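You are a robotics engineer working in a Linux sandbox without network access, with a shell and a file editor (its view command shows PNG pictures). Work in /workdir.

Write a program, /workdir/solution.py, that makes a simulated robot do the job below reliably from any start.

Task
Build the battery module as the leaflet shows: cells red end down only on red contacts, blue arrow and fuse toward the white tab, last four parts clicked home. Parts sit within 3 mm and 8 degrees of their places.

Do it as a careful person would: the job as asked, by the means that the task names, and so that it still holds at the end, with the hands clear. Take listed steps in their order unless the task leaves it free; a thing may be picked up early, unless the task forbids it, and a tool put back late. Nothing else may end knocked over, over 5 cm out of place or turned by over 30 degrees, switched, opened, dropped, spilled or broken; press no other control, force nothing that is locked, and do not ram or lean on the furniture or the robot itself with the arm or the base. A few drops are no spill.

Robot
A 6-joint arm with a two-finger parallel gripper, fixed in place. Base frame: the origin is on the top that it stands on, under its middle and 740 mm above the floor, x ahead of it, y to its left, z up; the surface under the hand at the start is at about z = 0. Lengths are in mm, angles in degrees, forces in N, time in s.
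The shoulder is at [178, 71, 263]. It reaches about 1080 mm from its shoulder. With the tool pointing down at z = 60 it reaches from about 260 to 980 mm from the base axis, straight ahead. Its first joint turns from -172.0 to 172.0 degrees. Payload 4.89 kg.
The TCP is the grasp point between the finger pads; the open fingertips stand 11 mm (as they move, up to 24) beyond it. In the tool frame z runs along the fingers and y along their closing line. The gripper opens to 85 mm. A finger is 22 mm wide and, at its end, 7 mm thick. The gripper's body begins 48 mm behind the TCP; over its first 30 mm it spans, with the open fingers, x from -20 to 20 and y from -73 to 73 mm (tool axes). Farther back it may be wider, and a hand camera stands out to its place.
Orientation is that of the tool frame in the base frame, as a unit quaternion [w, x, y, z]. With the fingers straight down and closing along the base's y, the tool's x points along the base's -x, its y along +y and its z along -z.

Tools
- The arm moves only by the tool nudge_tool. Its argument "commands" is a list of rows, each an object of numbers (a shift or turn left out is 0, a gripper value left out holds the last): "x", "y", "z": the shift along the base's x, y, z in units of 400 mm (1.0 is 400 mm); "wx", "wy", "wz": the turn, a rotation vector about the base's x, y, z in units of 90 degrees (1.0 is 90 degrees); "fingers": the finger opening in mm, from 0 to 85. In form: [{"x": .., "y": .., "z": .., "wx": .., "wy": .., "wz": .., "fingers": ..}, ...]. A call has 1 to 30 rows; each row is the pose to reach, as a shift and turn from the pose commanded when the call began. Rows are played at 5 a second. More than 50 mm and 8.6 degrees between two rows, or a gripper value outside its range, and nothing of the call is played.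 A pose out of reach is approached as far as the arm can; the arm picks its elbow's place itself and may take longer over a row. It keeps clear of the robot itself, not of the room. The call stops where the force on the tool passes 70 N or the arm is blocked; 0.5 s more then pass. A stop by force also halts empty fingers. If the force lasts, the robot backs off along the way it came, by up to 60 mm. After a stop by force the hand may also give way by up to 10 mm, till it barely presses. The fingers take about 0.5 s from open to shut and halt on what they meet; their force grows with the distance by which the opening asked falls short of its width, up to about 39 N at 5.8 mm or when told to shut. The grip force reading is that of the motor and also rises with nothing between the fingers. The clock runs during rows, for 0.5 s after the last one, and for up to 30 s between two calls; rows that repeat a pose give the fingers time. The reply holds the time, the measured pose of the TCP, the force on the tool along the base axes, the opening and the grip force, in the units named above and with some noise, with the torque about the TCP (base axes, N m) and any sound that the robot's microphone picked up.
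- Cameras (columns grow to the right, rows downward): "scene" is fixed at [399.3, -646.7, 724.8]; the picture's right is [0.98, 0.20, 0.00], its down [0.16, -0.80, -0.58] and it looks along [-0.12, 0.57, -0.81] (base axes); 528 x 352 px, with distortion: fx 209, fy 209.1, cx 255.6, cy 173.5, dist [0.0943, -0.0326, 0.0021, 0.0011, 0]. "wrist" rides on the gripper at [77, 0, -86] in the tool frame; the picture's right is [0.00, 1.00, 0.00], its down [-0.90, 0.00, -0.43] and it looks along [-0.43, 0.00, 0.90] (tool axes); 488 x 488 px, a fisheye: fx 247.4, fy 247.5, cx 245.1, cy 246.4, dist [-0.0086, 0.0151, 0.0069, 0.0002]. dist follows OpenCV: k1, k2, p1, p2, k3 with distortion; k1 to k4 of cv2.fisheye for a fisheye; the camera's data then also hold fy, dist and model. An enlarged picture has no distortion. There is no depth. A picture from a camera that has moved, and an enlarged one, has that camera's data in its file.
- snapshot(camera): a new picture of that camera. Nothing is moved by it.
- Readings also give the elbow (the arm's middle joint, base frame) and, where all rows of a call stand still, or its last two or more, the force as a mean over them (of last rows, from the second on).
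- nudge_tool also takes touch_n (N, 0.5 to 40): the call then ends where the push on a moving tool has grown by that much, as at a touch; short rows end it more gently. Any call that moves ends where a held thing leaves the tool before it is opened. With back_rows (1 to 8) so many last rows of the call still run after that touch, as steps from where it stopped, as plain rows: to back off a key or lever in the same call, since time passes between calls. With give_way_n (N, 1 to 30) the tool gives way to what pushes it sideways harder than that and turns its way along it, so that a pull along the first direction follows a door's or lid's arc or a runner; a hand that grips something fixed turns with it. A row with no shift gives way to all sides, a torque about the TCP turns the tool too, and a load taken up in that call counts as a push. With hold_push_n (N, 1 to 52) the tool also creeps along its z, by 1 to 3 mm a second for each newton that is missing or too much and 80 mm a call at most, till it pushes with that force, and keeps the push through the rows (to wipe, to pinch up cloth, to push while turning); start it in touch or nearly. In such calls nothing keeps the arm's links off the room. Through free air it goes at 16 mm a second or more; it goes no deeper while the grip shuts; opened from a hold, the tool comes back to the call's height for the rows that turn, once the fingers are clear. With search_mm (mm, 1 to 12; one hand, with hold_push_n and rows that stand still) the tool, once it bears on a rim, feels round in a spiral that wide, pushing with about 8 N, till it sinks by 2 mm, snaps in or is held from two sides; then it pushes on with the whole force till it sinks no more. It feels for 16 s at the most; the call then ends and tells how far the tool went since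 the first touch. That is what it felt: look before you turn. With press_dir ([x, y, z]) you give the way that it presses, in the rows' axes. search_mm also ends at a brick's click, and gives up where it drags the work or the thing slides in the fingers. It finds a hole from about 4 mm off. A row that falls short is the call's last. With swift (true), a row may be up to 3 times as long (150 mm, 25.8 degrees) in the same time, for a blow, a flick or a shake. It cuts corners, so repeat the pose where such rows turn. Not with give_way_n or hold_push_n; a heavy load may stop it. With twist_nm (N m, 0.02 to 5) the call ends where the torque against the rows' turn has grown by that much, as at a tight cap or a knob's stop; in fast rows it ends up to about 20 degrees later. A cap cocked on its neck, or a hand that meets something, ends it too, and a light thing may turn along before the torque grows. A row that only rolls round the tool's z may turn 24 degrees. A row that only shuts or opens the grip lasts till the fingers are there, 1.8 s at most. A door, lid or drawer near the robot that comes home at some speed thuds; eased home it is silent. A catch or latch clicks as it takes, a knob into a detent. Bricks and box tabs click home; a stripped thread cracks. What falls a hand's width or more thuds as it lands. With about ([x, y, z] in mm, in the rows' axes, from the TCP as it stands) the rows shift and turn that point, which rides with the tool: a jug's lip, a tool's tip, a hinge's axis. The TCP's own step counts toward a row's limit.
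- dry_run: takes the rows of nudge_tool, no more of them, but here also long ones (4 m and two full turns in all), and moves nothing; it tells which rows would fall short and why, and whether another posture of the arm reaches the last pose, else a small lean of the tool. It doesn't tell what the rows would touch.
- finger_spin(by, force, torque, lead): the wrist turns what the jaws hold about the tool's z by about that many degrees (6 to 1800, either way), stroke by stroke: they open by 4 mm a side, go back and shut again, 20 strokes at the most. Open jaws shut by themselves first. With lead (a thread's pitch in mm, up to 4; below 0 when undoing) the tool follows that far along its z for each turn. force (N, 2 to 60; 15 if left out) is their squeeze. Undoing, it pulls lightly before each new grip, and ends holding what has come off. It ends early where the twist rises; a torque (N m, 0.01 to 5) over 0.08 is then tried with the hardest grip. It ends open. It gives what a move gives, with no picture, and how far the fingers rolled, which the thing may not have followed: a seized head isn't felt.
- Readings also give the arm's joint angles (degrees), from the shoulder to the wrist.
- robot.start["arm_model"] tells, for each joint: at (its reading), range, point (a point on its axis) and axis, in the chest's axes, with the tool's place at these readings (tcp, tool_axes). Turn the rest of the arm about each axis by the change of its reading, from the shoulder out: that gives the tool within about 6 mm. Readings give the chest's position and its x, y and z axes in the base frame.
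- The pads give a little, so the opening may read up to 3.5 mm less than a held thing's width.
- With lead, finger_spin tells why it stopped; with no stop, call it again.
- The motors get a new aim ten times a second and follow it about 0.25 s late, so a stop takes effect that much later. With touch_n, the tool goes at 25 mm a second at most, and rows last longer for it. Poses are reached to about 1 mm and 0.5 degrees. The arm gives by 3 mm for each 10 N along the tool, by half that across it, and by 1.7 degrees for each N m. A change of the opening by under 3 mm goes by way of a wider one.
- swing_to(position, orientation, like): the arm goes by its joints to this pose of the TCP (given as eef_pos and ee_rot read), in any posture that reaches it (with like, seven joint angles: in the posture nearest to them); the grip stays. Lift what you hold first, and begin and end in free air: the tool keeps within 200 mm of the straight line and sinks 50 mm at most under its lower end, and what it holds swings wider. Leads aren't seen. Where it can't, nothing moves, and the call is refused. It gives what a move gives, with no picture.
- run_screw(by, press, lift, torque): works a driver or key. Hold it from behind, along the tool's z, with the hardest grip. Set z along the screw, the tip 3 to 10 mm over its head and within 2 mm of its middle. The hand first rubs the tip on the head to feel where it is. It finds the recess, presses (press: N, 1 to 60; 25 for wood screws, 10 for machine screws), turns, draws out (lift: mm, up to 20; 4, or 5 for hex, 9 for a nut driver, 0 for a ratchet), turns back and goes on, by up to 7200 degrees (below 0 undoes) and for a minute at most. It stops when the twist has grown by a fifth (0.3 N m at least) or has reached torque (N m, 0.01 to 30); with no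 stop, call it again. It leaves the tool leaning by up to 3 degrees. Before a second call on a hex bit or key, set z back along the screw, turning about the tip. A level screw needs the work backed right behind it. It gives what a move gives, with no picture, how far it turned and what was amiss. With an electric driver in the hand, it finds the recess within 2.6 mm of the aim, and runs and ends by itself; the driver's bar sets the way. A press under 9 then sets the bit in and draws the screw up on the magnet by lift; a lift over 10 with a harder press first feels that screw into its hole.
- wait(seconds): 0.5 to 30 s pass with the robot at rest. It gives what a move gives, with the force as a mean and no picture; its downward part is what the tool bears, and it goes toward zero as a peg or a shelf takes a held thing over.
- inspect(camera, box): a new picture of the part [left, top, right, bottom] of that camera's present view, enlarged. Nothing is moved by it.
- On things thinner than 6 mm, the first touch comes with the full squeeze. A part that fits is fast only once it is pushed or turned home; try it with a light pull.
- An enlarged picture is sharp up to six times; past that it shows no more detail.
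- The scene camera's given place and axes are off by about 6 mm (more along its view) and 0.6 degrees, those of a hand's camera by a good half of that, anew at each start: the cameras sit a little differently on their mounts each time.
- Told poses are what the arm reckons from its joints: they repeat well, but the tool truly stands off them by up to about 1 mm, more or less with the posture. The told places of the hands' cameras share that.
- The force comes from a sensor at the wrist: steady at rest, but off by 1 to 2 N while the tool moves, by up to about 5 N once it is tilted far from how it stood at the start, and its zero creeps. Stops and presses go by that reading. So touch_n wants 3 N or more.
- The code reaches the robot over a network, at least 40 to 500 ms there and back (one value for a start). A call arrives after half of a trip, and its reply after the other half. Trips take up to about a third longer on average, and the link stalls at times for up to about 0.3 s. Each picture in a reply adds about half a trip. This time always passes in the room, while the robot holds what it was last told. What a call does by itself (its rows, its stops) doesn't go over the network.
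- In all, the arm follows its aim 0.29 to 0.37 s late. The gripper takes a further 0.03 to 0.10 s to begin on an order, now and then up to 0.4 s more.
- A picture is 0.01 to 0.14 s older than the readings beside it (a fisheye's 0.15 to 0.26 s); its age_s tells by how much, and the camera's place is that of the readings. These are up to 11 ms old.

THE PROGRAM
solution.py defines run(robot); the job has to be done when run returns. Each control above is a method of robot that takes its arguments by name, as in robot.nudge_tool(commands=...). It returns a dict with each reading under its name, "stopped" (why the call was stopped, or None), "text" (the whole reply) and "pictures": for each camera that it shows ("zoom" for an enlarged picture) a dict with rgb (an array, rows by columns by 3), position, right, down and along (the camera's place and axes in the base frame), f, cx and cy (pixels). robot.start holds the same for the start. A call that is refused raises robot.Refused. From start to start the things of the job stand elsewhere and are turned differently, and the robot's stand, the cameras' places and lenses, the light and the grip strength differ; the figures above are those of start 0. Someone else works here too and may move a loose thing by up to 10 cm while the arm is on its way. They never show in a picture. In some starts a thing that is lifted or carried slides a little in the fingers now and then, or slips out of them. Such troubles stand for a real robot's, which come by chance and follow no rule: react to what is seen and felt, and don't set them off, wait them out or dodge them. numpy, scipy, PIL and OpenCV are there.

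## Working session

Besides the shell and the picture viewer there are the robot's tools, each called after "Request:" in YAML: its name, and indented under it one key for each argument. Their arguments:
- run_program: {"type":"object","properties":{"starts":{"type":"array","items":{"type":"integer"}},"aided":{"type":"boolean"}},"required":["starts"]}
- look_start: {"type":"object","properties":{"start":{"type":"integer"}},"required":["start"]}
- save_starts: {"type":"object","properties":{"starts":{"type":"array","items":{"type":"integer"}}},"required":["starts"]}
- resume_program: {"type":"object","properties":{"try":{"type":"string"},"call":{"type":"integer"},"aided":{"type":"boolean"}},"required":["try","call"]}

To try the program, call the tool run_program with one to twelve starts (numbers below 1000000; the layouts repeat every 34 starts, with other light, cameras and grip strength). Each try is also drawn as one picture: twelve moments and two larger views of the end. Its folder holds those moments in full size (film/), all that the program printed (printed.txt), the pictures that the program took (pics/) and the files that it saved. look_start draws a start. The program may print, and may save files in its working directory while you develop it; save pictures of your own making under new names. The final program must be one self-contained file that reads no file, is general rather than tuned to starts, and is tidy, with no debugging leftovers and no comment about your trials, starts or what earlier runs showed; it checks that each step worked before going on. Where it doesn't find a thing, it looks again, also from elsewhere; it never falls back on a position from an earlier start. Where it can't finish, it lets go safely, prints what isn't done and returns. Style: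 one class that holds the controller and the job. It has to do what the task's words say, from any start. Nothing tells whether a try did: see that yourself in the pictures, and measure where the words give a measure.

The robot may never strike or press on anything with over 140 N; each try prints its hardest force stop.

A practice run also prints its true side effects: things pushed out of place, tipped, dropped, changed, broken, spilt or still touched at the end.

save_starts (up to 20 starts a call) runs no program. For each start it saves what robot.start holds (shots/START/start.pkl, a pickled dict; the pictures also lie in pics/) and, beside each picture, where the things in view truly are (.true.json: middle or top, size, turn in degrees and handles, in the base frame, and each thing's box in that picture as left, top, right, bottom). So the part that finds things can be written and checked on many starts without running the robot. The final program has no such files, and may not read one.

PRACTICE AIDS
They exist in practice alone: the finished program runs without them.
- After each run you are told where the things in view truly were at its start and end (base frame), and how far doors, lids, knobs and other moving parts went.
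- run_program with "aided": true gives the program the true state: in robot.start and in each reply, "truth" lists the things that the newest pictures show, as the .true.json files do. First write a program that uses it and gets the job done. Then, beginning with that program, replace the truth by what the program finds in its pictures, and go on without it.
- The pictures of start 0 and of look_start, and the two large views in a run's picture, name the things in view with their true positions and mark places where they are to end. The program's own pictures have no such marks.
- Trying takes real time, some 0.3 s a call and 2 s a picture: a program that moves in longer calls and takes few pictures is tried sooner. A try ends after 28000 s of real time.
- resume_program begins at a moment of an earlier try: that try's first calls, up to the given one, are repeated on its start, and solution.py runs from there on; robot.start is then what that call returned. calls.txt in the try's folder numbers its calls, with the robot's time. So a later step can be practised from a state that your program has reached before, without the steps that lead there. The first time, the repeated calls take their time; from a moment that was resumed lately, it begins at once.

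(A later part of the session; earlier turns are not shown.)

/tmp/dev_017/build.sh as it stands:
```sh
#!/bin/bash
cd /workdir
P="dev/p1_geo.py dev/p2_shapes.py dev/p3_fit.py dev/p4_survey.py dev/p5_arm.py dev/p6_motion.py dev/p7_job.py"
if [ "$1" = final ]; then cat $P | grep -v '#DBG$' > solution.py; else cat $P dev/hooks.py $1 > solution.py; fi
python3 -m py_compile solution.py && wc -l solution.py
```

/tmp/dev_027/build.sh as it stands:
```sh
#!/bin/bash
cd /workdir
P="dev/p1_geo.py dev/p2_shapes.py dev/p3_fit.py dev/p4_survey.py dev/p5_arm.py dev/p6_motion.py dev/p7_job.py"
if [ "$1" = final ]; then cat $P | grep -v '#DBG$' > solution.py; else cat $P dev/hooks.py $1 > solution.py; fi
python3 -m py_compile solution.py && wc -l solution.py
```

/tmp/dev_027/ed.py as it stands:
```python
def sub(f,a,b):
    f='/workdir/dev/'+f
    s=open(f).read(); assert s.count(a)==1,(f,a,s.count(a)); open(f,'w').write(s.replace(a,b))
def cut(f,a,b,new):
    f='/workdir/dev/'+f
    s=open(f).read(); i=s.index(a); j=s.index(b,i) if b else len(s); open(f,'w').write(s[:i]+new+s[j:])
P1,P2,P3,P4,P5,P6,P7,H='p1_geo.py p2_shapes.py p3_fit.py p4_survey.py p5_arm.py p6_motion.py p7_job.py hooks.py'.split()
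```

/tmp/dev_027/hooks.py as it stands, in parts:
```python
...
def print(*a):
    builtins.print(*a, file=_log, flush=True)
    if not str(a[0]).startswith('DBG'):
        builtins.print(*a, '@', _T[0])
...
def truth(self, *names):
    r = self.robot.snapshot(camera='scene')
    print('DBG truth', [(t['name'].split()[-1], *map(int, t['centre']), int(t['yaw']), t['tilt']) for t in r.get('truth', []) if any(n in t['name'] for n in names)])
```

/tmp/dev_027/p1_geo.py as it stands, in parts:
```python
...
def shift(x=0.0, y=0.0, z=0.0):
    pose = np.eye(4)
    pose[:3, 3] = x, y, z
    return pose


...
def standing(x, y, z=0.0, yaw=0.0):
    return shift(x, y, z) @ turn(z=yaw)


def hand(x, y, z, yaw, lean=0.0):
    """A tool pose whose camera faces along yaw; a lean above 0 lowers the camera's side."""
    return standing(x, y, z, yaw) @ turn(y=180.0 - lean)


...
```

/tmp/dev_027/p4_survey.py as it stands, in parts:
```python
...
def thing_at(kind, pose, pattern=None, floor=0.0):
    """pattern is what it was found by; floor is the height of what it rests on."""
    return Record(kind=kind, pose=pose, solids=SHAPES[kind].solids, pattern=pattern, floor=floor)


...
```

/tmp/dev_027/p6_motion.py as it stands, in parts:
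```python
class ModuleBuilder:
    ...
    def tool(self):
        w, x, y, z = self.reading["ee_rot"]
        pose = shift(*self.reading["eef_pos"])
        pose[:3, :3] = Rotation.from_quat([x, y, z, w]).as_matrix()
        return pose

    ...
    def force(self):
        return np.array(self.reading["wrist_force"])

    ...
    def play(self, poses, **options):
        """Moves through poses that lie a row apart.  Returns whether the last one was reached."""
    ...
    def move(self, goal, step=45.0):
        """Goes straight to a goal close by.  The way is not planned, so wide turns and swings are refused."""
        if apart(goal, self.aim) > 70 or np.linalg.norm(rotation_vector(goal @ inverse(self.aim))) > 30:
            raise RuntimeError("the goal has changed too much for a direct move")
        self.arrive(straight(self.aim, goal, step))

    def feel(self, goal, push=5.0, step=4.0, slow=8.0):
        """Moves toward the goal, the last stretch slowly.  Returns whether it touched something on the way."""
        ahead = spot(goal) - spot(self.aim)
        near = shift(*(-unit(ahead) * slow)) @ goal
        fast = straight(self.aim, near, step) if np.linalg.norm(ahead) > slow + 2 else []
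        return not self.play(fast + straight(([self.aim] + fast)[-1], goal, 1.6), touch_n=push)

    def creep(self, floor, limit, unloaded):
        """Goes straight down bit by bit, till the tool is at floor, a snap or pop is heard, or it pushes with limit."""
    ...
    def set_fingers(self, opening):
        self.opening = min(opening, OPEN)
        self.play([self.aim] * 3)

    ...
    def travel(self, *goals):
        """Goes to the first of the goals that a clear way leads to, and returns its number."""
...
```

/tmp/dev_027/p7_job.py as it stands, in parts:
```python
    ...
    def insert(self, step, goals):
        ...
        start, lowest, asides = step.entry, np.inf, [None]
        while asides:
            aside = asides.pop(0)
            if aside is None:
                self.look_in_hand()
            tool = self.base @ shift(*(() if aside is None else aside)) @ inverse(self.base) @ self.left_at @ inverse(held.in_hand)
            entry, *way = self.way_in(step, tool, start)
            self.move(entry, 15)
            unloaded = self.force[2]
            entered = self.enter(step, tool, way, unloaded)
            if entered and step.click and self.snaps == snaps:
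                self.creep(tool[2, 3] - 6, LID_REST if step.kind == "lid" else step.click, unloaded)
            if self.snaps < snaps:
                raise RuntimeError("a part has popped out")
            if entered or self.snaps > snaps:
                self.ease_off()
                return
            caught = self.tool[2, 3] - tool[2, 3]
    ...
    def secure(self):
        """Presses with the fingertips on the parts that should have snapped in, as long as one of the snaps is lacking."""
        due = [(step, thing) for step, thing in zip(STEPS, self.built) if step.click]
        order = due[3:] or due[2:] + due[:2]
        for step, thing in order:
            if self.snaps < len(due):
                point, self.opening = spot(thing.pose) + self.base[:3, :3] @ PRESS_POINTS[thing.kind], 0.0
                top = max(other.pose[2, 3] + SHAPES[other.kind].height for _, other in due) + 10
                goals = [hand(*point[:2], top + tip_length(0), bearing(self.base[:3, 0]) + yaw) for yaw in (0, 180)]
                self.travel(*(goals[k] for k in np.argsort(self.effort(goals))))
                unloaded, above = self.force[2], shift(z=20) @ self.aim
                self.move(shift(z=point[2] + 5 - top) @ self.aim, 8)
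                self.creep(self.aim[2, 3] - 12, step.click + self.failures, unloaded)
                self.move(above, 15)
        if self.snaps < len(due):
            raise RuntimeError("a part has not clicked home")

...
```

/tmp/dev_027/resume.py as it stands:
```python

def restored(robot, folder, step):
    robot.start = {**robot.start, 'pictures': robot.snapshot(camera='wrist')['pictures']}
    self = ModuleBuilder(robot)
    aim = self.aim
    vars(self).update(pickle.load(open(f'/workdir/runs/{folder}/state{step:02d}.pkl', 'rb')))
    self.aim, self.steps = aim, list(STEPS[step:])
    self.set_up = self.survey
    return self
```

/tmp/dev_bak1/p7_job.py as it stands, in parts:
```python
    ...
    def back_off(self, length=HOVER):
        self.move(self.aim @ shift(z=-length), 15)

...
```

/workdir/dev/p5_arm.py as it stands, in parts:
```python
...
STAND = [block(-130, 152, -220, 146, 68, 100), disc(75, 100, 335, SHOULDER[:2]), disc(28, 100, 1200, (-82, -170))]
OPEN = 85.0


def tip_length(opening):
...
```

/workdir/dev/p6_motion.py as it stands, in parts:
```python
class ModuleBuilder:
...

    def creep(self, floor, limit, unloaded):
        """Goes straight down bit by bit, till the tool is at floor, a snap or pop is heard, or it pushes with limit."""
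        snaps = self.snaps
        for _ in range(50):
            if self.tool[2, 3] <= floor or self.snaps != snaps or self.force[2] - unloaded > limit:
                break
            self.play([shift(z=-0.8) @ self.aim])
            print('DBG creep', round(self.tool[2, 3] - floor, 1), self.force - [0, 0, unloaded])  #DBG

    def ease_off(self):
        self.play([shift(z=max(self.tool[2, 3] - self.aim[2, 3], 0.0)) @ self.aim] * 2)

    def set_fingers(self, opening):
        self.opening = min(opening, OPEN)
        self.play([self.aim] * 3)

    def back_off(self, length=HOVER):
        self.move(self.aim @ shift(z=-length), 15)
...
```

Request:
run_program:
  starts: [172,174,177,178,180,182,183,185,188,189,190,195]
  aided: true

```text
start 172: the program ran to its end; ended at 1162 s after 890 calls; force stops 0; side effects: none; picture: runs/028_start172/film.png
truly, at the start (base frame, mm): green battery cell middle [889.0, -211.0, 33.0], turned -117.0 degrees; green battery cell middle [780.0, -268.0, 13.0], turned 1.0 degrees; green battery cell middle [722.0, -203.0, 39.0], turned 168.0 degrees; green battery cell middle [494.0, -425.0, 33.0], turned 155.0 degrees; green battery cell middle [799.0, -145.0, 39.0], turned -146.0 degrees; green battery cell middle [747.0, -146.0, 39.0], turned -123.0 degrees; green battery cell middle [634.0, -270.0, 33.0], turned -20.0 degrees; bus plate middle [390.0, -75.0, 27.0], turned 9.0 degrees; spacer sleeve middle [106.0, -388.0, 13.0], turned 18.0 degrees; guard board middle [529.0, -150.0, 10.0], turned -49.0 degrees; retainer cap middle [423.0, -195.0, 9.0], turned 73.0 degrees; orange fuse middle [355.0, -183.0, 5.0], turned 171.0 degrees; module case middle [800.0, -404.0, 68.0], turned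 -125.0 degrees; module lid middle [207.0, -470.0, 7.0], turned -102.0 degrees; contact base middle [500.0, -306.0, 22.0], turned 180.0 degrees; board rest middle [350.0, -360.0, 5.0], turned 180.0 degrees
truly, at the end (base frame, mm): module case middle [501.0, -311.0, 92.0], turned -140.0 degrees; module lid middle [501.0, -311.0, 161.0], turned -105.0 degrees; contact base middle [500.0, -307.0, 22.0], turned 180.0 degrees; board rest middle [350.0, -360.0, 5.0], turned 180.0 degrees; fuse block middle [245.0, -295.0, 9.0], turned 180.0 degrees; cell rack middle [748.0, -174.0, 9.0], turned -178.0 degrees; module leaflet middle [477.0, -668.0, 133.0], turned 178.0 degrees
Trouble: the cell did not come down on the table. @ 331.9
Trouble: the fingers missed the cap. @ 595.5
Trouble: a part has not clicked home. @ 809.9
Trouble: a part has not clicked home. @ 839.0
Trouble: a part has not clicked home. @ 869.1
Trouble: a part has not clicked home. @ 898.1
Trouble: a part has not clicked home. @ 928.2
Trouble: a part has not clicked home. @ 959.5
Trouble: a part has not clicked home. @ 991.0
Trouble: a part has not clicked home. @ 1023.4
Trouble: a part has not clicked home. @ 1055.7
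Trouble: a part has not clicked home. @ 1090.4
Trouble: a part has not clicked home. @ 1123.6
Trouble: a part has not clicked home. @ 1157.8
Given up, as too many tries have failed.  Not done: the last click. @ 1157.8

start 174: the program ran to its end; ended at 703 s after 487 calls; force stops 0; side effects: none; picture: runs/028_start174/film.png
truly, at the start (base frame, mm): green battery cell middle [804.0, -234.0, 39.0], turned 8.0 degrees; green battery cell middle [736.0, -284.0, 39.0], turned 153.0 degrees; green battery cell middle [685.0, -293.0, 39.0], turned 176.0 degrees; green battery cell middle [607.0, -368.0, 33.0], turned 82.0 degrees; green battery cell middle [752.0, -224.0, 39.0], turned -138.0 degrees; green battery cell middle [700.0, -233.0, 39.0], turned -115.0 degrees; green battery cell middle [551.0, -130.0, 33.0], turned -127.0 degrees; bus plate middle [309.0, -182.0, 27.0], turned -49.0 degrees; spacer sleeve middle [465.0, -161.0, 13.0], turned 67.0 degrees; guard board middle [366.0, -399.0, 17.0], turned 97.0 degrees; retainer cap middle [248.0, -409.0, 9.0], turned 128.0 degrees; orange fuse middle [406.0, -208.0, 5.0], turned 97.0 degrees; module case middle [721.0, -436.0, 68.0], turned -13.0 degrees; module lid middle [481.0, -457.0, 7.0], turned 115.0 degrees; contact base middle [500.0, -306.0, 22.0], turned 180.0 degrees; cell rack middle [705.0, -261.0, 9.0], turned -170.0 degrees
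truly, at the end (base frame, mm): module case middle [500.0, -310.0, 92.0], turned -16.0 degrees; module lid middle [500.0, -310.0, 162.0], turned 90.0 degrees; contact base middle [500.0, -307.0, 22.0], turned 180.0 degrees; board rest middle [350.0, -360.0, 5.0], turned 180.0 degrees; cell rack middle [706.0, -261.0, 9.0], turned -170.0 degrees; fuse block middle [245.0, -295.0, 9.0], turned 180.0 degrees; module leaflet middle [488.0, -653.0, 133.0], turned -175.0 degrees
The module is built. @ 698.3

start 177: the program ran to its end; ended at 926 s after 516 calls; force stops 0; side effects: none; picture: runs/028_start177/film.png
truly, at the start (base frame, mm): green battery cell middle [929.0, -268.0, 13.0], turned 94.0 degrees; green battery cell middle [815.0, -291.0, 39.0], turned 142.0 degrees; green battery cell middle [763.0, -291.0, 39.0], turned 165.0 degrees; green battery cell middle [405.0, -347.0, 33.0], turned 60.0 degrees; green battery cell middle [842.0, -236.0, 39.0], turned -149.0 degrees; green battery cell middle [790.0, -235.0, 39.0], turned -126.0 degrees; green battery cell middle [639.0, -267.0, 33.0], turned -80.0 degrees; bus plate middle [487.0, -131.0, 27.0], turned 98.0 degrees; spacer sleeve middle [315.0, -226.0, 13.0], turned 63.0 degrees; guard board middle [609.0, -449.0, 10.0], turned 178.0 degrees; retainer cap middle [453.0, -453.0, 9.0], turned 143.0 degrees; orange fuse middle [81.0, -401.0, 5.0], turned -27.0 degrees; module case middle [727.0, -443.0, 68.0], turned -94.0 degrees; module lid middle [192.0, -469.0, 7.0], turned 104.0 degrees; contact base middle [500.0, -306.0, 22.0], turned 180.0 degrees; board rest middle [350.0, -360.0, 5.0], turned 180.0 degrees
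truly, at the end (base frame, mm): module case middle [500.0, -310.0, 92.0], turned -108.0 degrees; module lid middle [500.0, -310.0, 161.0], turned 75.0 degrees; contact base middle [501.0, -307.0, 22.0], turned 180.0 degrees; board rest middle [350.0, -360.0, 5.0], turned 180.0 degrees; module leaflet middle [538.0, -631.0, 133.0], turned 177.0 degrees; fuse block middle [245.0, -295.0, 9.0], turned 180.0 degrees; cell rack middle [789.0, -263.0, 9.0], turned 179.0 degrees
The module is built. @ 921.7

start 178: the program ran to its end; ended at 951 s after 551 calls; force stops 0; side effects: none; picture: runs/028_start178/film.png
truly, at the start (base frame, mm): green battery cell middle [383.0, -192.0, 33.0], turned 16.0 degrees; green battery cell middle [384.0, -343.0, 33.0], turned 19.0 degrees; green battery cell middle [269.0, -383.0, 39.0], turned -101.0 degrees; green battery cell middle [397.0, -676.0, 33.0], turned 81.0 degrees; green battery cell middle [219.0, -277.0, 39.0], turned -175.0 degrees; green battery cell middle [212.0, -360.0, 39.0], turned -32.0 degrees; green battery cell middle [214.0, -412.0, 39.0], turned -9.0 degrees; bus plate middle [69.0, -682.0, 27.0], turned 2.0 degrees; spacer sleeve middle [246.0, -782.0, 13.0], turned -148.0 degrees; guard board middle [205.0, -927.0, 10.0], turned -36.0 degrees; retainer cap middle [133.0, -610.0, 9.0], turned 104.0 degrees; orange fuse middle [430.0, -731.0, 5.0], turned 32.0 degrees; module case middle [418.0, -458.0, 68.0], turned -4.0 degrees; module lid middle [435.0, -850.0, 7.0], turned -112.0 degrees; contact base middle [306.0, -600.0, 22.0], turned -90.0 degrees
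truly, at the end (base frame, mm): module case middle [310.0, -601.0, 92.0], turned -16.0 degrees; module lid middle [311.0, -601.0, 162.0], turned -105.0 degrees; contact base middle [307.0, -601.0, 22.0], turned -90.0 degrees; board rest middle [360.0, -750.0, 5.0], turned -90.0 degrees; fuse block middle [295.0, -855.0, 9.0], turned -90.0 degrees; cell rack middle [240.0, -358.0, 9.0], turned -88.0 degrees; module leaflet middle [655.0, -557.0, 133.0], turned -98.0 degrees
The module is built. @ 945.6

start 180: the program ran to its end; ended at 804 s after 503 calls; force stops 0; side effects: none; picture: runs/028_start180/film.png
truly, at the start (base frame, mm): green battery cell middle [908.0, -218.0, 33.0], turned -102.0 degrees; green battery cell middle [787.0, -275.0, 39.0], turned 154.0 degrees; green battery cell middle [736.0, -284.0, 39.0], turned 177.0 degrees; green battery cell middle [654.0, -453.0, 33.0], turned 30.0 degrees; green battery cell middle [802.0, -215.0, 39.0], turned -137.0 degrees; green battery cell middle [751.0, -225.0, 39.0], turned -114.0 degrees; green battery cell middle [700.0, -234.0, 39.0], turned -91.0 degrees; bus plate middle [341.0, -145.0, 27.0], turned 159.0 degrees; spacer sleeve middle [410.0, -463.0, 13.0], turned 46.0 degrees; guard board middle [418.0, -349.0, 19.0], turned -109.0 degrees; retainer cap middle [517.0, -85.0, 9.0], turned 10.0 degrees; orange fuse middle [332.0, -422.0, 5.0], turned 137.0 degrees; module case middle [767.0, -420.0, 68.0], turned -115.0 degrees; module lid middle [152.0, -410.0, 7.0], turned -30.0 degrees; cell rack middle [756.0, -252.0, 9.0], turned -169.0 degrees; contact base middle [550.0, -306.0, 22.0], turned 180.0 degrees
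truly, at the end (base frame, mm): module case middle [550.0, -310.0, 92.0], turned -117.0 degrees; module lid middle [550.0, -310.0, 161.0], turned 90.0 degrees; contact base middle [550.0, -307.0, 22.0], turned -180.0 degrees; board rest middle [400.0, -360.0, 5.0], turned -180.0 degrees; cell rack middle [756.0, -252.0, 9.0], turned -169.0 degrees; fuse block middle [295.0, -295.0, 9.0], turned 180.0 degrees; module leaflet middle [513.0, -643.0, 133.0], turned 175.0 degrees
The module is built. @ 799.9

start 182: the program ran to its end; ended at 1291 s after 861 calls; force stops 0; side effects: none; picture: runs/028_start182/film.png
truly, at the start (base frame, mm): green battery cell middle [740.0, -397.0, 33.0], turned 18.0 degrees; green battery cell middle [689.0, -260.0, 39.0], turned 118.0 degrees; green battery cell middle [642.0, -238.0, 39.0], turned 141.0 degrees; green battery cell middle [419.0, -444.0, 33.0], turned -169.0 degrees; green battery cell middle [875.0, -314.0, 33.0], turned -50.0 degrees; green battery cell middle [689.0, -198.0, 39.0], turned -150.0 degrees; green battery cell middle [496.0, -179.0, 33.0], turned 164.0 degrees; bus plate middle [357.0, -171.0, 27.0], turned -169.0 degrees; spacer sleeve middle [317.0, -275.0, 13.0], turned -76.0 degrees; guard board middle [305.0, -463.0, 10.0], turned -94.0 degrees; retainer cap middle [231.0, -493.0, 9.0], turned 115.0 degrees; orange fuse middle [68.0, -365.0, 5.0], turned -105.0 degrees; module case middle [611.0, -445.0, 68.0], turned 45.0 degrees; module lid middle [173.0, -411.0, 7.0], turned 177.0 degrees; contact base middle [450.0, -306.0, 22.0], turned 180.0 degrees; cell rack middle [677.0, -224.0, 9.0], turned 155.0 degrees
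truly, at the end (base frame, mm): module case middle [451.0, -311.0, 92.0], turned 44.0 degrees; module lid middle [451.0, -311.0, 161.0], turned -90.0 degrees; contact base middle [451.0, -307.0, 22.0], turned 180.0 degrees; board rest middle [300.0, -360.0, 5.0], turned 180.0 degrees; cell rack middle [677.0, -224.0, 9.0], turned 155.0 degrees; fuse block middle [195.0, -295.0, 9.0], turned 180.0 degrees; module leaflet middle [413.0, -638.0, 133.0], turned 180.0 degrees
Trouble: a part has not clicked home. @ 878.1
Trouble: a part has not clicked home. @ 912.5
Trouble: a part has not clicked home. @ 945.6
Trouble: a part has not clicked home. @ 981.4
Trouble: a part has not clicked home. @ 1016.9
Trouble: a part has not clicked home. @ 1051.1
Trouble: a part has not clicked home. @ 1089.2
Trouble: a part has not clicked home. @ 1127.5
Trouble: a part has not clicked home. @ 1165.7
Trouble: a part has not clicked home. @ 1206.1
Trouble: a part has not clicked home. @ 1246.8
Trouble: a part has not clicked home. @ 1286.4
Given up, as too many tries have failed.  Not done: the last click. @ 1286.4

start 183: the program ran to its end; ended at 844 s after 499 calls; force stops 0; side effects: none; picture: runs/028_start183/film.png
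truly, at the start (base frame, mm): green battery cell middle [915.0, -280.0, 33.0], turned -93.0 degrees; green battery cell middle [812.0, -200.0, 39.0], turned 139.0 degrees; green battery cell middle [644.0, -260.0, 33.0], turned -167.0 degrees; green battery cell middle [532.0, -320.0, 33.0], turned 74.0 degrees; green battery cell middle [841.0, -146.0, 39.0], turned -152.0 degrees; green battery cell middle [789.0, -142.0, 39.0], turned -129.0 degrees; green battery cell middle [631.0, 3.0, 33.0], turned 171.0 degrees; bus plate middle [357.0, -93.0, 27.0], turned 178.0 degrees; spacer sleeve middle [560.0, -16.0, 13.0], turned 48.0 degrees; guard board middle [409.0, -357.0, 10.0], turned 2.0 degrees; retainer cap middle [303.0, -386.0, 9.0], turned -66.0 degrees; orange fuse middle [239.0, -271.0, 5.0], turned 94.0 degrees; module case middle [783.0, -355.0, 68.0], turned -91.0 degrees; module lid middle [121.0, -384.0, 7.0], turned -53.0 degrees; contact base middle [500.0, -206.0, 22.0], turned 180.0 degrees; fuse block middle [245.0, -195.0, 9.0], turned 180.0 degrees
truly, at the end (base frame, mm): module case middle [500.0, -210.0, 92.0], turned -90.0 degrees; module lid middle [500.0, -210.0, 161.0], turned 90.0 degrees; contact base middle [500.0, -207.0, 22.0], turned -180.0 degrees; board rest middle [350.0, -260.0, 5.0], turned 180.0 degrees; module leaflet middle [535.0, -529.0, 133.0], turned -178.0 degrees; fuse block middle [245.0, -195.0, 9.0], turned 180.0 degrees; cell rack middle [788.0, -170.0, 9.0], turned 176.0 degrees
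The module is built. @ 839.5

start 185: the program ran to its end; ended at 723 s after 507 calls; force stops 0; side effects: none; picture: runs/028_start185/film.png
truly, at the start (base frame, mm): green battery cell middle [846.0, -451.0, 33.0], turned -177.0 degrees; green battery cell middle [758.0, -359.0, 33.0], turned -77.0 degrees; green battery cell middle [637.0, -368.0, 33.0], turned -15.0 degrees; green battery cell middle [571.0, -474.0, 33.0], turned 10.0 degrees; green battery cell middle [829.0, -185.0, 39.0], turned -128.0 degrees; green battery cell middle [780.0, -202.0, 39.0], turned -105.0 degrees; green battery cell middle [694.0, -206.0, 39.0], turned 24.0 degrees; bus plate middle [509.0, -149.0, 27.0], turned -149.0 degrees; spacer sleeve middle [350.0, -278.0, 13.0], turned -135.0 degrees; guard board middle [374.0, -96.0, 10.0], turned 0.0 degrees; retainer cap middle [390.0, -472.0, 9.0], turned -30.0 degrees; orange fuse middle [73.0, -382.0, 5.0], turned -84.0 degrees; module case middle [738.0, -527.0, 68.0], turned 65.0 degrees; module lid middle [203.0, -391.0, 7.0], turned 113.0 degrees; board rest middle [350.0, -360.0, 5.0], turned 180.0 degrees; fuse block middle [245.0, -295.0, 9.0], turned 180.0 degrees
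truly, at the end (base frame, mm): module case middle [500.0, -310.0, 92.0], turned 65.0 degrees; module lid middle [500.0, -311.0, 162.0], turned 90.0 degrees; contact base middle [500.0, -307.0, 22.0], turned -180.0 degrees; board rest middle [350.0, -360.0, 5.0], turned 180.0 degrees; fuse block middle [245.0, -295.0, 9.0], turned 180.0 degrees; module leaflet middle [427.0, -647.0, 133.0], turned 172.0 degrees; cell rack middle [789.0, -229.0, 9.0], turned -160.0 degrees
The module is built. @ 718.9

start 188: the program ran to its end; ended at 747 s after 546 calls; force stops 0; side effects: none; picture: runs/028_start188/film.png
truly, at the start (base frame, mm): green battery cell middle [852.0, -414.0, 33.0], turned -130.0 degrees; green battery cell middle [733.0, -300.0, 39.0], turned 145.0 degrees; green battery cell middle [681.0, -302.0, 39.0], turned 168.0 degrees; green battery cell middle [409.0, -471.0, 33.0], turned 166.0 degrees; green battery cell middle [719.0, -121.0, 33.0], turned 124.0 degrees; green battery cell middle [695.0, -179.0, 13.0], turned 178.0 degrees; green battery cell middle [605.0, -144.0, 33.0], turned 1.0 degrees; bus plate middle [283.0, -233.0, 27.0], turned -170.0 degrees; spacer sleeve middle [53.0, -294.0, 13.0], turned -69.0 degrees; guard board middle [450.0, -118.0, 10.0], turned -3.0 degrees; retainer cap middle [75.0, -456.0, 9.0], turned 148.0 degrees; orange fuse middle [347.0, -414.0, 5.0], turned 180.0 degrees; module case middle [691.0, -414.0, 68.0], turned 170.0 degrees; module lid middle [155.0, -484.0, 7.0], turned -3.0 degrees; contact base middle [450.0, -307.0, 22.0], turned 180.0 degrees; board rest middle [300.0, -360.0, 5.0], turned 180.0 degrees
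truly, at the end (base frame, mm): module case middle [450.0, -311.0, 92.0], turned 166.0 degrees; module lid middle [450.0, -311.0, 161.0], turned 90.0 degrees; contact base middle [450.0, -307.0, 22.0], turned -180.0 degrees; board rest middle [300.0, -360.0, 5.0], turned 180.0 degrees; fuse block middle [195.0, -295.0, 9.0], turned 180.0 degrees; cell rack middle [706.0, -273.0, 9.0], turned -178.0 degrees; module leaflet middle [449.0, -649.0, 133.0], turned -170.0 degrees
Trouble: the case is not where it was seen. @ 631.5
The module is built. @ 742.9

start 189: the program ran to its end; ended at 845 s after 522 calls; force stops 0; side effects: none; picture: runs/028_start189/film.png
truly, at the start (base frame, mm): green battery cell middle [924.0, -397.0, 33.0], turned -172.0 degrees; green battery cell middle [789.0, -222.0, 39.0], turned 122.0 degrees; green battery cell middle [539.0, -450.0, 33.0], turned -15.0 degrees; green battery cell middle [513.0, -417.0, 13.0], turned 176.0 degrees; green battery cell middle [833.0, -179.0, 39.0], turned -169.0 degrees; green battery cell middle [784.0, -161.0, 39.0], turned -146.0 degrees; green battery cell middle [622.0, -142.0, 33.0], turned -67.0 degrees; bus plate middle [517.0, -136.0, 27.0], turned -11.0 degrees; spacer sleeve middle [420.0, -176.0, 13.0], turned -166.0 degrees; guard board middle [362.0, -426.0, 15.0], turned 106.0 degrees; retainer cap middle [520.0, -501.0, 9.0], turned -55.0 degrees; orange fuse middle [295.0, -168.0, 5.0], turned -75.0 degrees; module case middle [663.0, -456.0, 68.0], turned -104.0 degrees; module lid middle [150.0, -375.0, 7.0], turned -78.0 degrees; board rest middle [408.0, -380.0, 5.0], turned 172.0 degrees; contact base middle [550.0, -306.0, 22.0], turned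 180.0 degrees
truly, at the end (base frame, mm): module case middle [550.0, -310.0, 92.0], turned -106.0 degrees; module lid middle [551.0, -311.0, 162.0], turned -90.0 degrees; contact base middle [550.0, -307.0, 22.0], turned 180.0 degrees; board rest middle [408.0, -379.0, 5.0], turned 172.0 degrees; module leaflet middle [623.0, -638.0, 133.0], turned -178.0 degrees; fuse block middle [295.0, -295.0, 9.0], turned 180.0 degrees; cell rack middle [775.0, -187.0, 9.0], turned 159.0 degrees
The module is built. @ 840.5

start 190: the program ran to its end; ended at 1084 s after 890 calls; force stops 0; side effects: none; picture: runs/028_start190/film.png
truly, at the start (base frame, mm): green battery cell middle [885.0, -166.0, 33.0], turned -122.0 degrees; green battery cell middle [729.0, -201.0, 39.0], turned 155.0 degrees; green battery cell middle [678.0, -212.0, 39.0], turned 178.0 degrees; green battery cell middle [566.0, -358.0, 13.0], turned 90.0 degrees; green battery cell middle [742.0, -140.0, 39.0], turned -136.0 degrees; green battery cell middle [691.0, -152.0, 39.0], turned -113.0 degrees; green battery cell middle [604.0, -110.0, 13.0], turned 11.0 degrees; bus plate middle [354.0, -69.0, 27.0], turned 121.0 degrees; spacer sleeve middle [452.0, -93.0, 13.0], turned 57.0 degrees; guard board middle [349.0, -456.0, 10.0], turned -7.0 degrees; retainer cap middle [136.0, -257.0, 9.0], turned 94.0 degrees; orange fuse middle [554.0, -295.0, 5.0], turned -110.0 degrees; module case middle [536.0, -455.0, 68.0], turned -78.0 degrees; module lid middle [198.0, -542.0, 7.0], turned -94.0 degrees; board rest middle [300.0, -360.0, 5.0], turned 180.0 degrees; contact base middle [450.0, -306.0, 22.0], turned 180.0 degrees
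truly, at the end (base frame, mm): module case middle [451.0, -311.0, 92.0], turned -78.0 degrees; module lid middle [451.0, -311.0, 161.0], turned -90.0 degrees; contact base middle [450.0, -307.0, 22.0], turned 180.0 degrees; board rest middle [300.0, -360.0, 5.0], turned 180.0 degrees; fuse block middle [195.0, -295.0, 9.0], turned 180.0 degrees; module leaflet middle [500.0, -641.0, 133.0], turned -175.0 degrees; cell rack middle [697.0, -179.0, 9.0], turned -168.0 degrees
Trouble: the bus plate is not where it was seen. @ 407.7
Trouble: a part has not clicked home. @ 756.6
Trouble: a part has not clicked home. @ 782.6
Trouble: a part has not clicked home. @ 809.5
Trouble: a part has not clicked home. @ 837.3
Trouble: a part has not clicked home. @ 865.0
Trouble: a part has not clicked home. @ 893.8
Trouble: a part has not clicked home. @ 922.5
Trouble: a part has not clicked home. @ 953.3
Trouble: a part has not clicked home. @ 984.8
Trouble: a part has not clicked home. @ 1016.4
Trouble: a part has not clicked home. @ 1047.9
Trouble: a part has not clicked home. @ 1080.2
Given up, as too many tries have failed.  Not done: the last click. @ 1080.2

start 195: the program ran to its end; ended at 809 s after 508 calls; force stops 0; side effects: none; picture: runs/028_start195/film.png
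truly, at the start (base frame, mm): green battery cell middle [828.0, -131.0, 33.0], turned 152.0 degrees; green battery cell middle [805.0, -274.0, 39.0], turned 138.0 degrees; green battery cell middle [753.0, -269.0, 39.0], turned 161.0 degrees; green battery cell middle [706.0, -352.0, 33.0], turned 34.0 degrees; green battery cell middle [836.0, -220.0, 39.0], turned -153.0 degrees; green battery cell middle [784.0, -216.0, 39.0], turned -130.0 degrees; green battery cell middle [676.0, -104.0, 33.0], turned 72.0 degrees; bus plate middle [471.0, -101.0, 27.0], turned -153.0 degrees; spacer sleeve middle [419.0, -209.0, 13.0], turned -84.0 degrees; guard board middle [348.0, -103.0, 10.0], turned 88.0 degrees; retainer cap middle [395.0, 56.0, 9.0], turned 120.0 degrees; orange fuse middle [295.0, -182.0, 5.0], turned 40.0 degrees; module case middle [512.0, -390.0, 68.0], turned -111.0 degrees; module lid middle [216.0, -349.0, 7.0], turned 144.0 degrees
truly, at the end (base frame, mm): module case middle [550.0, -260.0, 92.0], turned -93.0 degrees; module lid middle [550.0, -260.0, 161.0], turned -75.0 degrees; contact base middle [550.0, -257.0, 22.0], turned 179.0 degrees; board rest middle [400.0, -310.0, 5.0], turned 180.0 degrees; cell rack middle [781.0, -244.0, 9.0], turned 175.0 degrees; fuse block middle [295.0, -245.0, 9.0], turned 180.0 degrees; module leaflet middle [434.0, -565.0, 133.0], turned -179.0 degrees
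The module is built. @ 804.6
```

```bash
cd /workdir; for r in 172 182 190 174 177 178 180 183 185 188 189 195; do echo "== $r: $(grep heard runs/028_start$r/log.txt | cut -c11-30 | tr '\n' ';')"; grep -E 'built lid|built case' runs/028_start$r/log.txt | cut -c1-150;  sed -n '/built lid/,$p' runs/028_start$r/log.txt | grep -m1 -B3 -A1 -E 'heard|Trouble' | cut -c5-50 | tr '\n' ';'; echo; done
```

```text
== 172:  snap 1 nudge_tool; snap 2 nudge_tool; snap 3 nudge_tool; snap 4 nudge_tool; pop 3 nudge_tool;
DBG 73 t756 built case 0.75 [ 502.  -309.3   92.4] tilt 0.2 [ 0.9 -0.1  0.4] [-0.  -0.2 -0.8] | true-est [-1.  -0.7 -0.4] tilt 0 yaw -140.0
DBG 77 t792 built lid 0.82 [ 502.1 -309.4  162. ] tilt 0.2 [-0.1 -0.1  1.1] [ 0.  -0.2  0.2] | true-est [-1.1 -0.6  0. ] tilt 0 yaw -105.0
creep 7.1 [-0.7  0.7  7.5];creep 6.8 [-1.3  1.1  9.7];creep 6.8 [-1.5  0.2 11.9];heard: snap 4 nudge_tool;creep 6.3 [-2.4  1.3 12.4];
== 182:  snap 1 nudge_tool; snap 2 nudge_tool; snap 3 nudge_tool; snap, pop 3 nudge_t;
DBG 70 t802 built case 0.70 [ 451.  -311.4   92.5] tilt 0.1 [ 0.4 -0.6  0.5] [0. 0. 1.] | true-est [-1.   1.4 -0.5] tilt 0 yaw 44.0
DBG 74 t846 built lid 0.79 [ 451.6 -311.4  161.6] tilt 0.3 [ 0.6 -0.   0.6] [ 0.2  0.3 -0.1] | true-est [-0.6  0.4  0.4] tilt 0 yaw -90.0
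creep 7.0 [-1.2  1.8  9.9];creep 6.8 [-2.   2.4 12.8];creep 6.8 [-1.9  2.1 12.8];heard: snap, pop 3 nudge_tool;creep 5.7 [-2.6  3.5 12.9];
== 190:  snap 1 nudge_tool; snap 2 nudge_tool; snap 3 nudge_tool; snap, pop 3 nudge_t;
DBG 73 t698 built case 0.77 [ 450.2 -309.5   92.8] tilt 0.1 [-0.   0.1  0.8] [ 0.  -0.1 -0.6] | true-est [-0.2 -0.5 -0.8] tilt 0 yaw -78.0
DBG 77 t732 built lid 0.86 [ 450.8 -310.   162.5] tilt 0.1 [ 0.5 -0.6  1.2] [-0.  -0.1  0.3] | true-est [ 0.2  0.  -0.5] tilt 0 yaw -90.0
creep 5.8 [-0.5  1.6  7.4];creep 5.8 [-0.8  2.   9.9];creep 5.7 [ 0.4  2.6 12.1];heard: snap, pop 3 nudge_tool;creep 4.7 [-1.3  3.5 13. ];
== 174:  snap 1 nudge_tool; snap 2 nudge_tool; snap 3 nudge_tool; snap 4 nudge_tool;
DBG 67 t665 built case 0.78 [ 500.5 -311.3   92.7] tilt 0.1 [ 0.1 -0.1  0.7] [-0.   0.1 -1.5] | true-est [-0.5  1.3 -0.7] tilt 0 yaw -16.0
DBG 71 t698 built lid 0.82 [ 500.2 -311.4  161.8] tilt 0.1 [-0.2 -0.1  0.6] [-0.  0.  0.] | true-est [-0.2  1.4  0.2] tilt 0 yaw 90.0

== 177:  snap 1 nudge_tool; snap 2 nudge_tool; snap 3 nudge_tool; snap 4 nudge_tool;
DBG 68 t847 built case 0.78 [ 500.8 -311.4   93. ] tilt 0.2 [ 0.1 -1.2  1. ] [-0.2  0.1 -0.4] | true-est [ 0.2  1.4 -1. ] tilt 0 yaw -108.0
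DBG 72 t895 built lid 0.89 [ 501.5 -311.3  162.7] tilt 0.4 [0.8 0.4 1.1] [ 0.4  0.  -0.1] | true-est [-0.5  0.3 -0.7] tilt 0 yaw 75.0
creep 5.9 [-0.5 -0.7  9.1];creep 5.8 [-1.7  0.4 11.2];creep 5.8 [-1.6  0.5 11.2];heard: snap 4 nudge_tool;creep 4.8 [-2.1  0.1 12.5];
== 178:  snap 1 nudge_tool; snap 2 nudge_tool; snap 3 nudge_tool; snap 4 nudge_tool;
DBG 74 t874 built case 0.75 [ 310.7 -600.3   93.3] tilt 0.1 [-0.4 -0.8  1.3] [ 0.1  0.  -0.8] | true-est [-0.7 -0.7 -1.3] tilt 0 yaw -16.0
DBG 81 t946 built lid 0.81 [ 311.8 -600.3  162.2] tilt 0.1 [ 1.2 -0.2  0.4] [ 0.   0.1 -0.3] | true-est [-0.8 -0.7 -0.2] tilt 0 yaw -105.0

== 180:  snap 1 nudge_tool; snap 2 nudge_tool; snap 3 nudge_tool; snap 4 nudge_tool;
DBG 67 t736 built case 0.74 [ 548.1 -310.5   92.1] tilt 0.2 [-0.8  0.1  0.1] [-0.1  0.1  1.8] | true-est [ 1.9  0.5 -0.1] tilt 0 yaw -117.0
DBG 71 t778 built lid 0.82 [ 548.4 -310.6  161.6] tilt 0.2 [ 0.5 -0.   1. ] [-0.2  0.   0.5] | true-est [0.6 0.6 0.4] tilt 0 yaw 90.0
creep 7.5 [ 0.1 -0.3  9. ];creep 7.4 [-0.8  0.4 11.5];creep 7.0 [-0.5 -0.1 13.2];heard: snap 4 nudge_tool;creep 6.6 [-0.7 -0.2 12.4];
== 183:  snap 1 nudge_tool; snap 2 nudge_tool; snap 3 nudge_tool; snap 4 nudge_tool;
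DBG 68 t771 built case 0.71 [ 499.7 -208.9   92.8] tilt 0.1 [0.  0.7 0.8] [0.1 0.  1. ] | true-est [ 0.3 -1.1 -0.8] tilt 0 yaw -90.0
DBG 72 t817 built lid 0.79 [ 499.4 -209.1  162.4] tilt 0.4 [-0.3 -0.3  1.1] [ 0.4 -0.1  0.5] | true-est [ 0.6 -0.9 -0.4] tilt 0 yaw 90.0
creep 6.8 [-0.8  0.3  7.5];creep 6.6 [-1.  -0.2 10. ];creep 6.5 [-1.6  0.8 12.7];heard: snap 4 nudge_tool;creep 5.6 [-1.5 -0.3 11.9];
== 185:  snap 1 nudge_tool; snap 2 nudge_tool; snap 3 nudge_tool; snap 4 nudge_tool;
DBG 70 t683 built case 0.78 [ 500.  -311.5   93.1] tilt 0.3 [ 0.1 -1.3  1.1] [-0.2 -0.1  0.6] | true-est [-0.   1.5 -1.1] tilt 0 yaw 65.0
DBG 74 t719 built lid 0.87 [ 499.8 -311.2  162.8] tilt 0.3 [-0.3  0.6  1.2] [ 0.3 -0.1  0.1] | true-est [ 0.2  0.2 -0.8] tilt 0 yaw 90.0

== 188:  snap 1 nudge_tool; snap 2 nudge_tool; snap 3 nudge_tool; snap 4 nudge_tool;
DBG 73 t690 built case 0.71 [ 449.3 -309.5   92.9] tilt 0.1 [ 0.1 -0.   0.9] [-0.1 -0.  -2.1] | true-est [ 0.7 -1.5 -0.9] tilt 0 yaw 166.0
DBG 77 t726 built lid 0.83 [ 448.9 -310.   162.2] tilt 0.2 [-0.4 -0.4  0.8] [-0.1 -0.2  0.3] | true-est [ 1.1 -1.  -0.2] tilt 0 yaw 90.0
creep 7.1 [-0.5  1.1  7.2];creep 7.0 [0.2 1.7 9.5];creep 6.9 [-1.3  2.2 12.3];heard: snap 4 nudge_tool;creep 6.0 [ 0.3  1.1 12.2];
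== 189:  snap 1 nudge_tool; snap 2 nudge_tool; snap 3 nudge_tool; snap 4 nudge_tool;
DBG 73 t798 built case 0.67 [ 550.5 -311.    92.1] tilt 0.1 [ 0.3 -0.6  0.1] [-0.1  0.   0.5] | true-est [-0.5  1.  -0.1] tilt 0 yaw -106.0
DBG 77 t840 built lid 0.83 [ 551.2 -311.5  161.7] tilt 0.1 [ 0.7 -0.4  1. ] [0.1 0.  0.4] | true-est [-0.2  0.5  0.3] tilt 0 yaw -90.0

== 195:  snap 1 nudge_tool; snap 2 nudge_tool; snap 3 nudge_tool; snap 4 nudge_tool;
DBG 67 t738 built case 0.76 [ 549.1 -260.7   92.9] tilt 0.2 [-0.4  0.3  0.9] [0.2 0.1 1.4] | true-est [ 0.9  0.7 -0.9] tilt 0 yaw -93.0
DBG 71 t781 built lid 0.82 [ 548.8 -261.   162. ] tilt 0.2 [-0.3 -0.5  0.6] [0.2 0.2 0.6] | true-est [ 0.2  1.  -0. ] tilt 0 yaw -75.0
creep 6.1 [-0.6  1.5 12.5];creep 6.1 [-1.   0.7 11.7];creep 6.0 [-0.7  0.5 13.8];heard: snap 4 nudge_tool;creep 5.3 [-1.1  0.6 14.7];
```

```bash
cd /workdir && for r in 174 178 185 189 177 182; do echo "== $r"; sed -n '/built case/,/built lid/p' runs/028_start$r/log.txt | tail -12 | grep -E 'felt|creep|heard|in hand' | cut -c5-75 | tr '\n' ';'; echo; done; for r in 172 182 190 177 188; do echo "== $r"; sed -n '/built lid/,$p' runs/028_start$r/log.txt | sed -n 2,18p | cut -c5-50 | tr '\n' ';'; echo; done
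```

```text
== 174
70 t682 in hand lid 0.83 [ 501.4 -311.6  186.4] tilt 0.5 [0.2 0.7 0.8] ;felt [-0.4  0.5  3.8] [0.2 0.4 0.2] False;creep 8.6 [ 0.4 -0.5  0.3];creep 8.6 [0.2 0.  0.1];creep 7.6 [ 0.3 -0.3  0. ];creep 6.5 [0.7 0.1 0.2];creep 6.3 [0.3 0.6 2.7];creep 6.3 [0.4 0.3 2.5];creep 6.2 [-0.2  0.4  5.2];heard: snap 4 nudge_tool;
== 178
80 t926 in hand lid 0.84 [ 311.5 -601.2  188.1] tilt 0.2 [ 0.6 -1.7 -0.;felt [0.3 0.3 3.8] [0.5 0.2 0.4] False;creep 8.9 [ 0.2 -0.2  0.4];creep 8.9 [ 0.2 -0.3  0. ];creep 7.6 [ 0.4 -0.2 -0.1];creep 6.7 [0.2 0.2 0.6];creep 6.6 [0.6 0.3 2.8];creep 6.6 [ 0.5 -0.2  2.9];creep 6.6 [0.2 0.6 5.3];heard: snap 4 nudge_tool;
== 185
73 t702 in hand lid 0.90 [ 499.4 -312.6  187.9] tilt 0.4 [-0.3 -0.5 -0.;felt [-0.2  0.6  3.9] [-1.7 -0.6 -0.3] False;creep 8.7 [-1.6 -1.2  0. ];creep 8.7 [-1.4 -1.2 -0.1];creep 7.8 [-1.1 -0.8  0.4];creep 6.8 [-0.8 -0.6  0.9];creep 6.6 [-1.2 -0.8  2.8];creep 6.6 [-1.  -0.8  2.9];creep 6.5 [-1.  -0.3  5.5];heard: snap 4 nudge_tool;
== 189
76 t822 in hand lid 0.83 [ 550.7 -312.2  185.7] tilt 0.3 [-0.6  0.   0.;felt [ 0.8 -0.1  4.8] [ 0.5 -0.1  0. ] False;creep 9.4 [ 0.1 -0.7  0.3];creep 8.4 [-0.2 -1.1  0.2];creep 8.4 [-0.4 -0.9  0.2];creep 7.2 [-0.3 -1.3 -0.2];creep 6.7 [-0.1 -0.6  1.6];creep 6.7 [ 0.  -0.4  3.2];creep 6.7 [-0.4 -0.1  5.2];heard: snap 4 nudge_tool;
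== 177
71 t873 in hand lid 0.87 [ 502.1 -311.5  187.8] tilt 0.4 [0.6 0.9 0.4] ;felt [0.2 0.4 4.2] [-0.4 -0.5  0.3] False;creep 9.1 [ 0.  -0.9  0. ];creep 9.1 [-0.1 -1.3 -0.3];creep 8.0 [-0.2 -0.2 -0.2];creep 6.9 [-0.4 -0.1  0.8];creep 6.9 [-0.6 -0.4  0.3];creep 6.6 [-0.2 -0.4  2.4];creep 6.5 [-0.5  0.   5.6];
== 182
73 t825 in hand lid 0.73 [ 452.2 -312.6  185.5] tilt 0.4 [ 1.4 -0.9  1.;felt [ 0.4 -0.3  4.4] [0.2 0.2 0.1] False;creep 9.4 [ 0.8 -0.3 -0.2];creep 8.6 [0.6 0.2 0.6];creep 7.6 [-0.4  0.9 -0.1];creep 7.6 [-0.2  0.8 -0.1];creep 6.7 [-0.4  0.9  0.3];creep 6.4 [-0.2  1.3  2.5];creep 6.4 [0.1 1.5 3.4];creep 6.3 [-0.9  1.8  5.5];
== 172
creep 10.8 [0.3 0.2 0.6];creep 9.9 [-0.1  0.   0.8];creep 8.9 [0.3 0.5 0.4];creep 8.8 [0.3 0.1 0.7];creep 7.8 [ 0.3 -0.2  0.7];creep 7.3 [0.1 0.2 1.8];creep 7.3 [-0.1  0.   2.8];creep 7.2 [-0.1  0.3  4.9];creep 7.1 [-0.9  0.7  7.5];creep 7.1 [-0.7  0.7  7.5];creep 6.8 [-1.3  1.1  9.7];creep 6.8 [-1.5  0.2 11.9];heard: snap 4 nudge_tool;creep 6.3 [-2.4  1.3 12.4];heard: pop 3 nudge_tool;ble: a part has not clicked home.;creep 11.2 [-0.1  0.   0.1];
== 182
creep 11.2 [ 1.   0.2 -0.5];creep 11.2 [ 0.8  0.4 -1.1];creep 10.2 [ 0.4  0.2 -1. ];creep 9.2 [-0.3  0.1 -0.8];creep 8.1 [ 0.5  0.  -0.4];creep 8.1 [ 0.4 -0.1 -0.6];creep 7.3 [0.1 0.2 0.2];creep 7.2 [0.1 0.6 2.3];creep 7.1 [-0.3  0.7  5. ];creep 7.1 [-0.6  1.3  7.9];creep 7.0 [-0.8  1.2  7.9];creep 7.0 [-1.2  1.8  9.9];creep 6.8 [-2.   2.4 12.8];creep 6.8 [-1.9  2.1 12.8];heard: snap, pop 3 nudge_tool;creep 5.7 [-2.6  3.5 12.9];creep 5.7 [-2.3  3.5 14.4];
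== 190
creep 10.9 [ 0.1  1.1 -0.4];creep 9.8 [-0.2  0.8 -0.1];creep 8.7 [0.1 0.5 0.3];creep 7.8 [0.2 0.4 0. ];creep 7.8 [0.3 0.3 0. ];creep 6.6 [-0.1  0.7 -0.3];creep 6.0 [0.2 0.8 1.1];creep 6.0 [-0.1  0.7  2.4];creep 5.9 [-0.1  1.6  4.9];creep 5.8 [-0.3  1.9  7.4];creep 5.8 [-0.5  1.6  7.4];creep 5.8 [-0.8  2.   9.9];creep 5.7 [ 0.4  2.6 12.1];heard: snap, pop 3 nudge_tool;creep 4.7 [-1.3  3.5 13. ];creep 4.7 [-0.9  3.4 13. ];creep 4.7 [-1.3  3.5 15.6];
== 177
creep 10.9 [ 0.  -0.4 -0.3];creep 9.9 [-0.4 -0.2 -0.8];creep 9.8 [-0.3 -0.7 -0.6];creep 8.8 [ 0.1 -0.4 -0.2];creep 7.8 [ 0.1 -0.7  0. ];creep 6.8 [-0.1 -0.8 -0.7];creep 6.3 [-0.3 -0.8  1. ];creep 6.1 [-0.4 -0.6  2.7];creep 6.1 [-0.3  0.1  4.8];creep 6.1 [-0.2 -0.3  4.9];creep 6.0 [-1.1  0.7  7.5];creep 5.9 [-0.5 -0.7  9.1];creep 5.8 [-1.7  0.4 11.2];creep 5.8 [-1.6  0.5 11.2];heard: snap 4 nudge_tool;creep 4.8 [-2.1  0.1 12.5];module is built.;
== 188
creep 12.0 [-0.2  0.2  0.3];creep 10.9 [-0.3  0.   0.1];creep 9.8 [-0.1  0.2  0. ];creep 8.9 [-0.5 -0.1  0. ];creep 8.9 [-0.5 -0.1  0.1];creep 7.8 [-0.5  0.1  0.1];creep 7.1 [-0.2 -0.1  1.3];creep 7.1 [-0.2  0.5  2.6];creep 7.0 [-0.6  0.4  5.4];creep 6.9 [0.6 1.  6.6];creep 7.1 [-0.5  1.1  7.2];creep 7.0 [0.2 1.7 9.5];creep 6.9 [-1.3  2.2 12.3];heard: snap 4 nudge_tool;creep 6.0 [ 0.3  1.1 12.2];module is built.;
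```

```bash
cd /workdir && python3 - <<'EOF'
exec(open('/workdir/dev/ed.py').read())
cut(P6,'''    def creep(self, floor, limit, unloaded):''','''    def set_fingers(self, opening):''','''    def creep(self, floor, limit, unloaded):
        """Goes down bit by bit, till the tool is at floor, a snap or pop is heard, or it pushes with limit.

        The arm strays sideways under load, which would lever snapped parts loose, so it yields to side forces.
        """
        snaps = self.snaps
        for _ in range(50):
            load = self.force - unloaded
            if self.tool[2, 3] <= floor or self.snaps != snaps or load[2] > limit:
                break
            self.play([shift(*(GIVE * load[:2] * (load[2] > 1.5)), -0.8) @ self.aim])
            print('DBG creep', round(self.tool[2, 3] - floor, 1), self.force - unloaded)  #DBG

    def ease_off(self):
        self.play([self.tool] * 2)

''')
sub(P5,'OPEN = 85.0\n','OPEN = 85.0\nGIVE = 0.15  # mm for each N across the tool\n')
sub(P7,'unloaded = self.force[2]\n            entered','unloaded = self.force\n            entered')
sub(P7,'''                unloaded, above = self.force[2], shift(z=20) @ self.aim
                self.move(shift(z=point[2] + 5 - top) @ self.aim, 8)
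                self.creep(self.aim[2, 3] - 12, step.click + self.failures, unloaded)
                self.move(above, 15)
''','''                self.move(shift(z=point[2] + 5 - top) @ self.aim, 8)
                self.creep(self.aim[2, 3] - 12, step.click + self.failures, self.force)
                self.ease_off()
                self.back_off(top + 20 - point[2])
''')
EOF
grep -n 'unloaded' dev/p7_job.py | cut -c1-140; awk '$2>838 && $2<852' runs/028_start182/calls.txt | tr '\n' ';'; tail -1 runs/028_start174/calls.txt
cat > /tmp/extra.py <<'EOF'
exec(open('/workdir/dev/resume.py').read())
def run(robot):
    self = restored(robot, '028_start174', 13)
    lid = thing_at('lid', standing(500.2, -311.4, 154.8, 0)); self.built = []; self.things = []; self.fixed = []
    self.opening = 20
    self.travel(hand(500.2, -311.4, 230, 90), hand(500.2, -311.4, 230, -90))
    g = self.aim.copy(); g[2, 3] = 154.8 + 7.5 + 24.3
    self.move(shift(z=12) @ g); self.feel(g)
    self.set_fingers(0); self.set_fingers(0)
    z, f = self.tool[2, 3], self.force
    print('gap', self.gap, f)
    out = []
    for k in range(14):
        self.play([shift(z=0.7) @ self.aim] * 2); out.append((round(self.tool[2, 3] - z, 1), round(self.force[2] - f[2], 1), self.snaps))
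        if self.force[2] - f[2] < -14: break
    print(np.array(out).tolist())
    truth(self, 'lid', 'case', 'base')
EOF
dev/build.sh /tmp/extra.py
```

```text
216:    def enter(self, step, tool, way, unloaded):
219:            self.creep(way[-1][2, 3], 4.0, unloaded)
246:            unloaded = self.force
247:            entered = self.enter(step, tool, way, unloaded)
249:                self.creep(tool[2, 3] - 6, LID_REST if step.kind == "lid" else step.click, unloaded)
494 838.2 s nudge_tool;495 839.3 s nudge_tool;496 840.7 s nudge_tool;497 842.4 s nudge_tool;498 844.2 s nudge_tool;499 844.5 s dry_run;500 846.1 s nudge_tool;501 846.5 s inspect;502 847.1 s dry_run;503 848.9 s nudge_tool;504 850.6 s nudge_tool;505 851.8 s nudge_tool;487 702.6 s nudge_tool
1862 solution.py
```

Request:
resume_program:
  try: "runs/028_start174"
  call: 487
  aided: true

```text
start 174: the program ran to its end; ended at 732 s after 22 calls; force stops 0; side effects: module lid is still touched; picture: runs/029_start174/film.png
truly, at the start (base frame, mm): green battery cell middle [804.0, -234.0, 39.0], turned 8.0 degrees; green battery cell middle [736.0, -284.0, 39.0], turned 153.0 degrees; green battery cell middle [685.0, -293.0, 39.0], turned 176.0 degrees; green battery cell middle [607.0, -368.0, 33.0], turned 82.0 degrees; green battery cell middle [752.0, -224.0, 39.0], turned -138.0 degrees; green battery cell middle [700.0, -233.0, 39.0], turned -115.0 degrees; green battery cell middle [551.0, -130.0, 33.0], turned -127.0 degrees; bus plate middle [309.0, -182.0, 27.0], turned -49.0 degrees; spacer sleeve middle [465.0, -161.0, 13.0], turned 67.0 degrees; guard board middle [366.0, -399.0, 17.0], turned 97.0 degrees; retainer cap middle [248.0, -409.0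, 9.0], turned 128.0 degrees; orange fuse middle [406.0, -208.0, 5.0], turned 97.0 degrees; module case middle [721.0, -436.0, 68.0], turned -13.0 degrees; module lid middle [481.0, -457.0, 7.0], turned 115.0 degrees; contact base middle [500.0, -306.0, 22.0], turned 180.0 degrees; cell rack middle [705.0, -261.0, 9.0], turned -170.0 degrees
truly, at the end (base frame, mm): module case middle [500.0, -310.0, 101.0], turned -16.0 degrees; module lid middle [500.0, -310.0, 171.0], turned 90.0 degrees; contact base middle [500.0, -306.0, 31.0], turned 180.0 degrees; board rest middle [350.0, -360.0, 5.0], turned 180.0 degrees; cell rack middle [706.0, -261.0, 9.0], turned -170.0 degrees; fuse block middle [245.0, -295.0, 9.0], turned 180.0 degrees; module leaflet middle [488.0, -653.0, 133.0], turned -175.0 degrees
gap 6.0 [-0.2  0.   0.6] @ 715.4
[[0.0, -3.1, 3.0], [0.1, -3.5, 3.0], [0.7, -4.3, 3.0], [1.5, -4.5, 3.0], [2.5, -7.3, 3.0], [2.9, -7.5, 3.0], [3.7, -7.9, 3.0], [4.4, -7.7, 3.0], [5.2, -7.5, 3.0], [5.9, -7.9, 3.0], [6.5, -7.9, 3.0], [6.5, -7.7, 3.0], [7.8, -7.7, 3.0], [8.5, -7.4, 3.0]] @ 732.3
```

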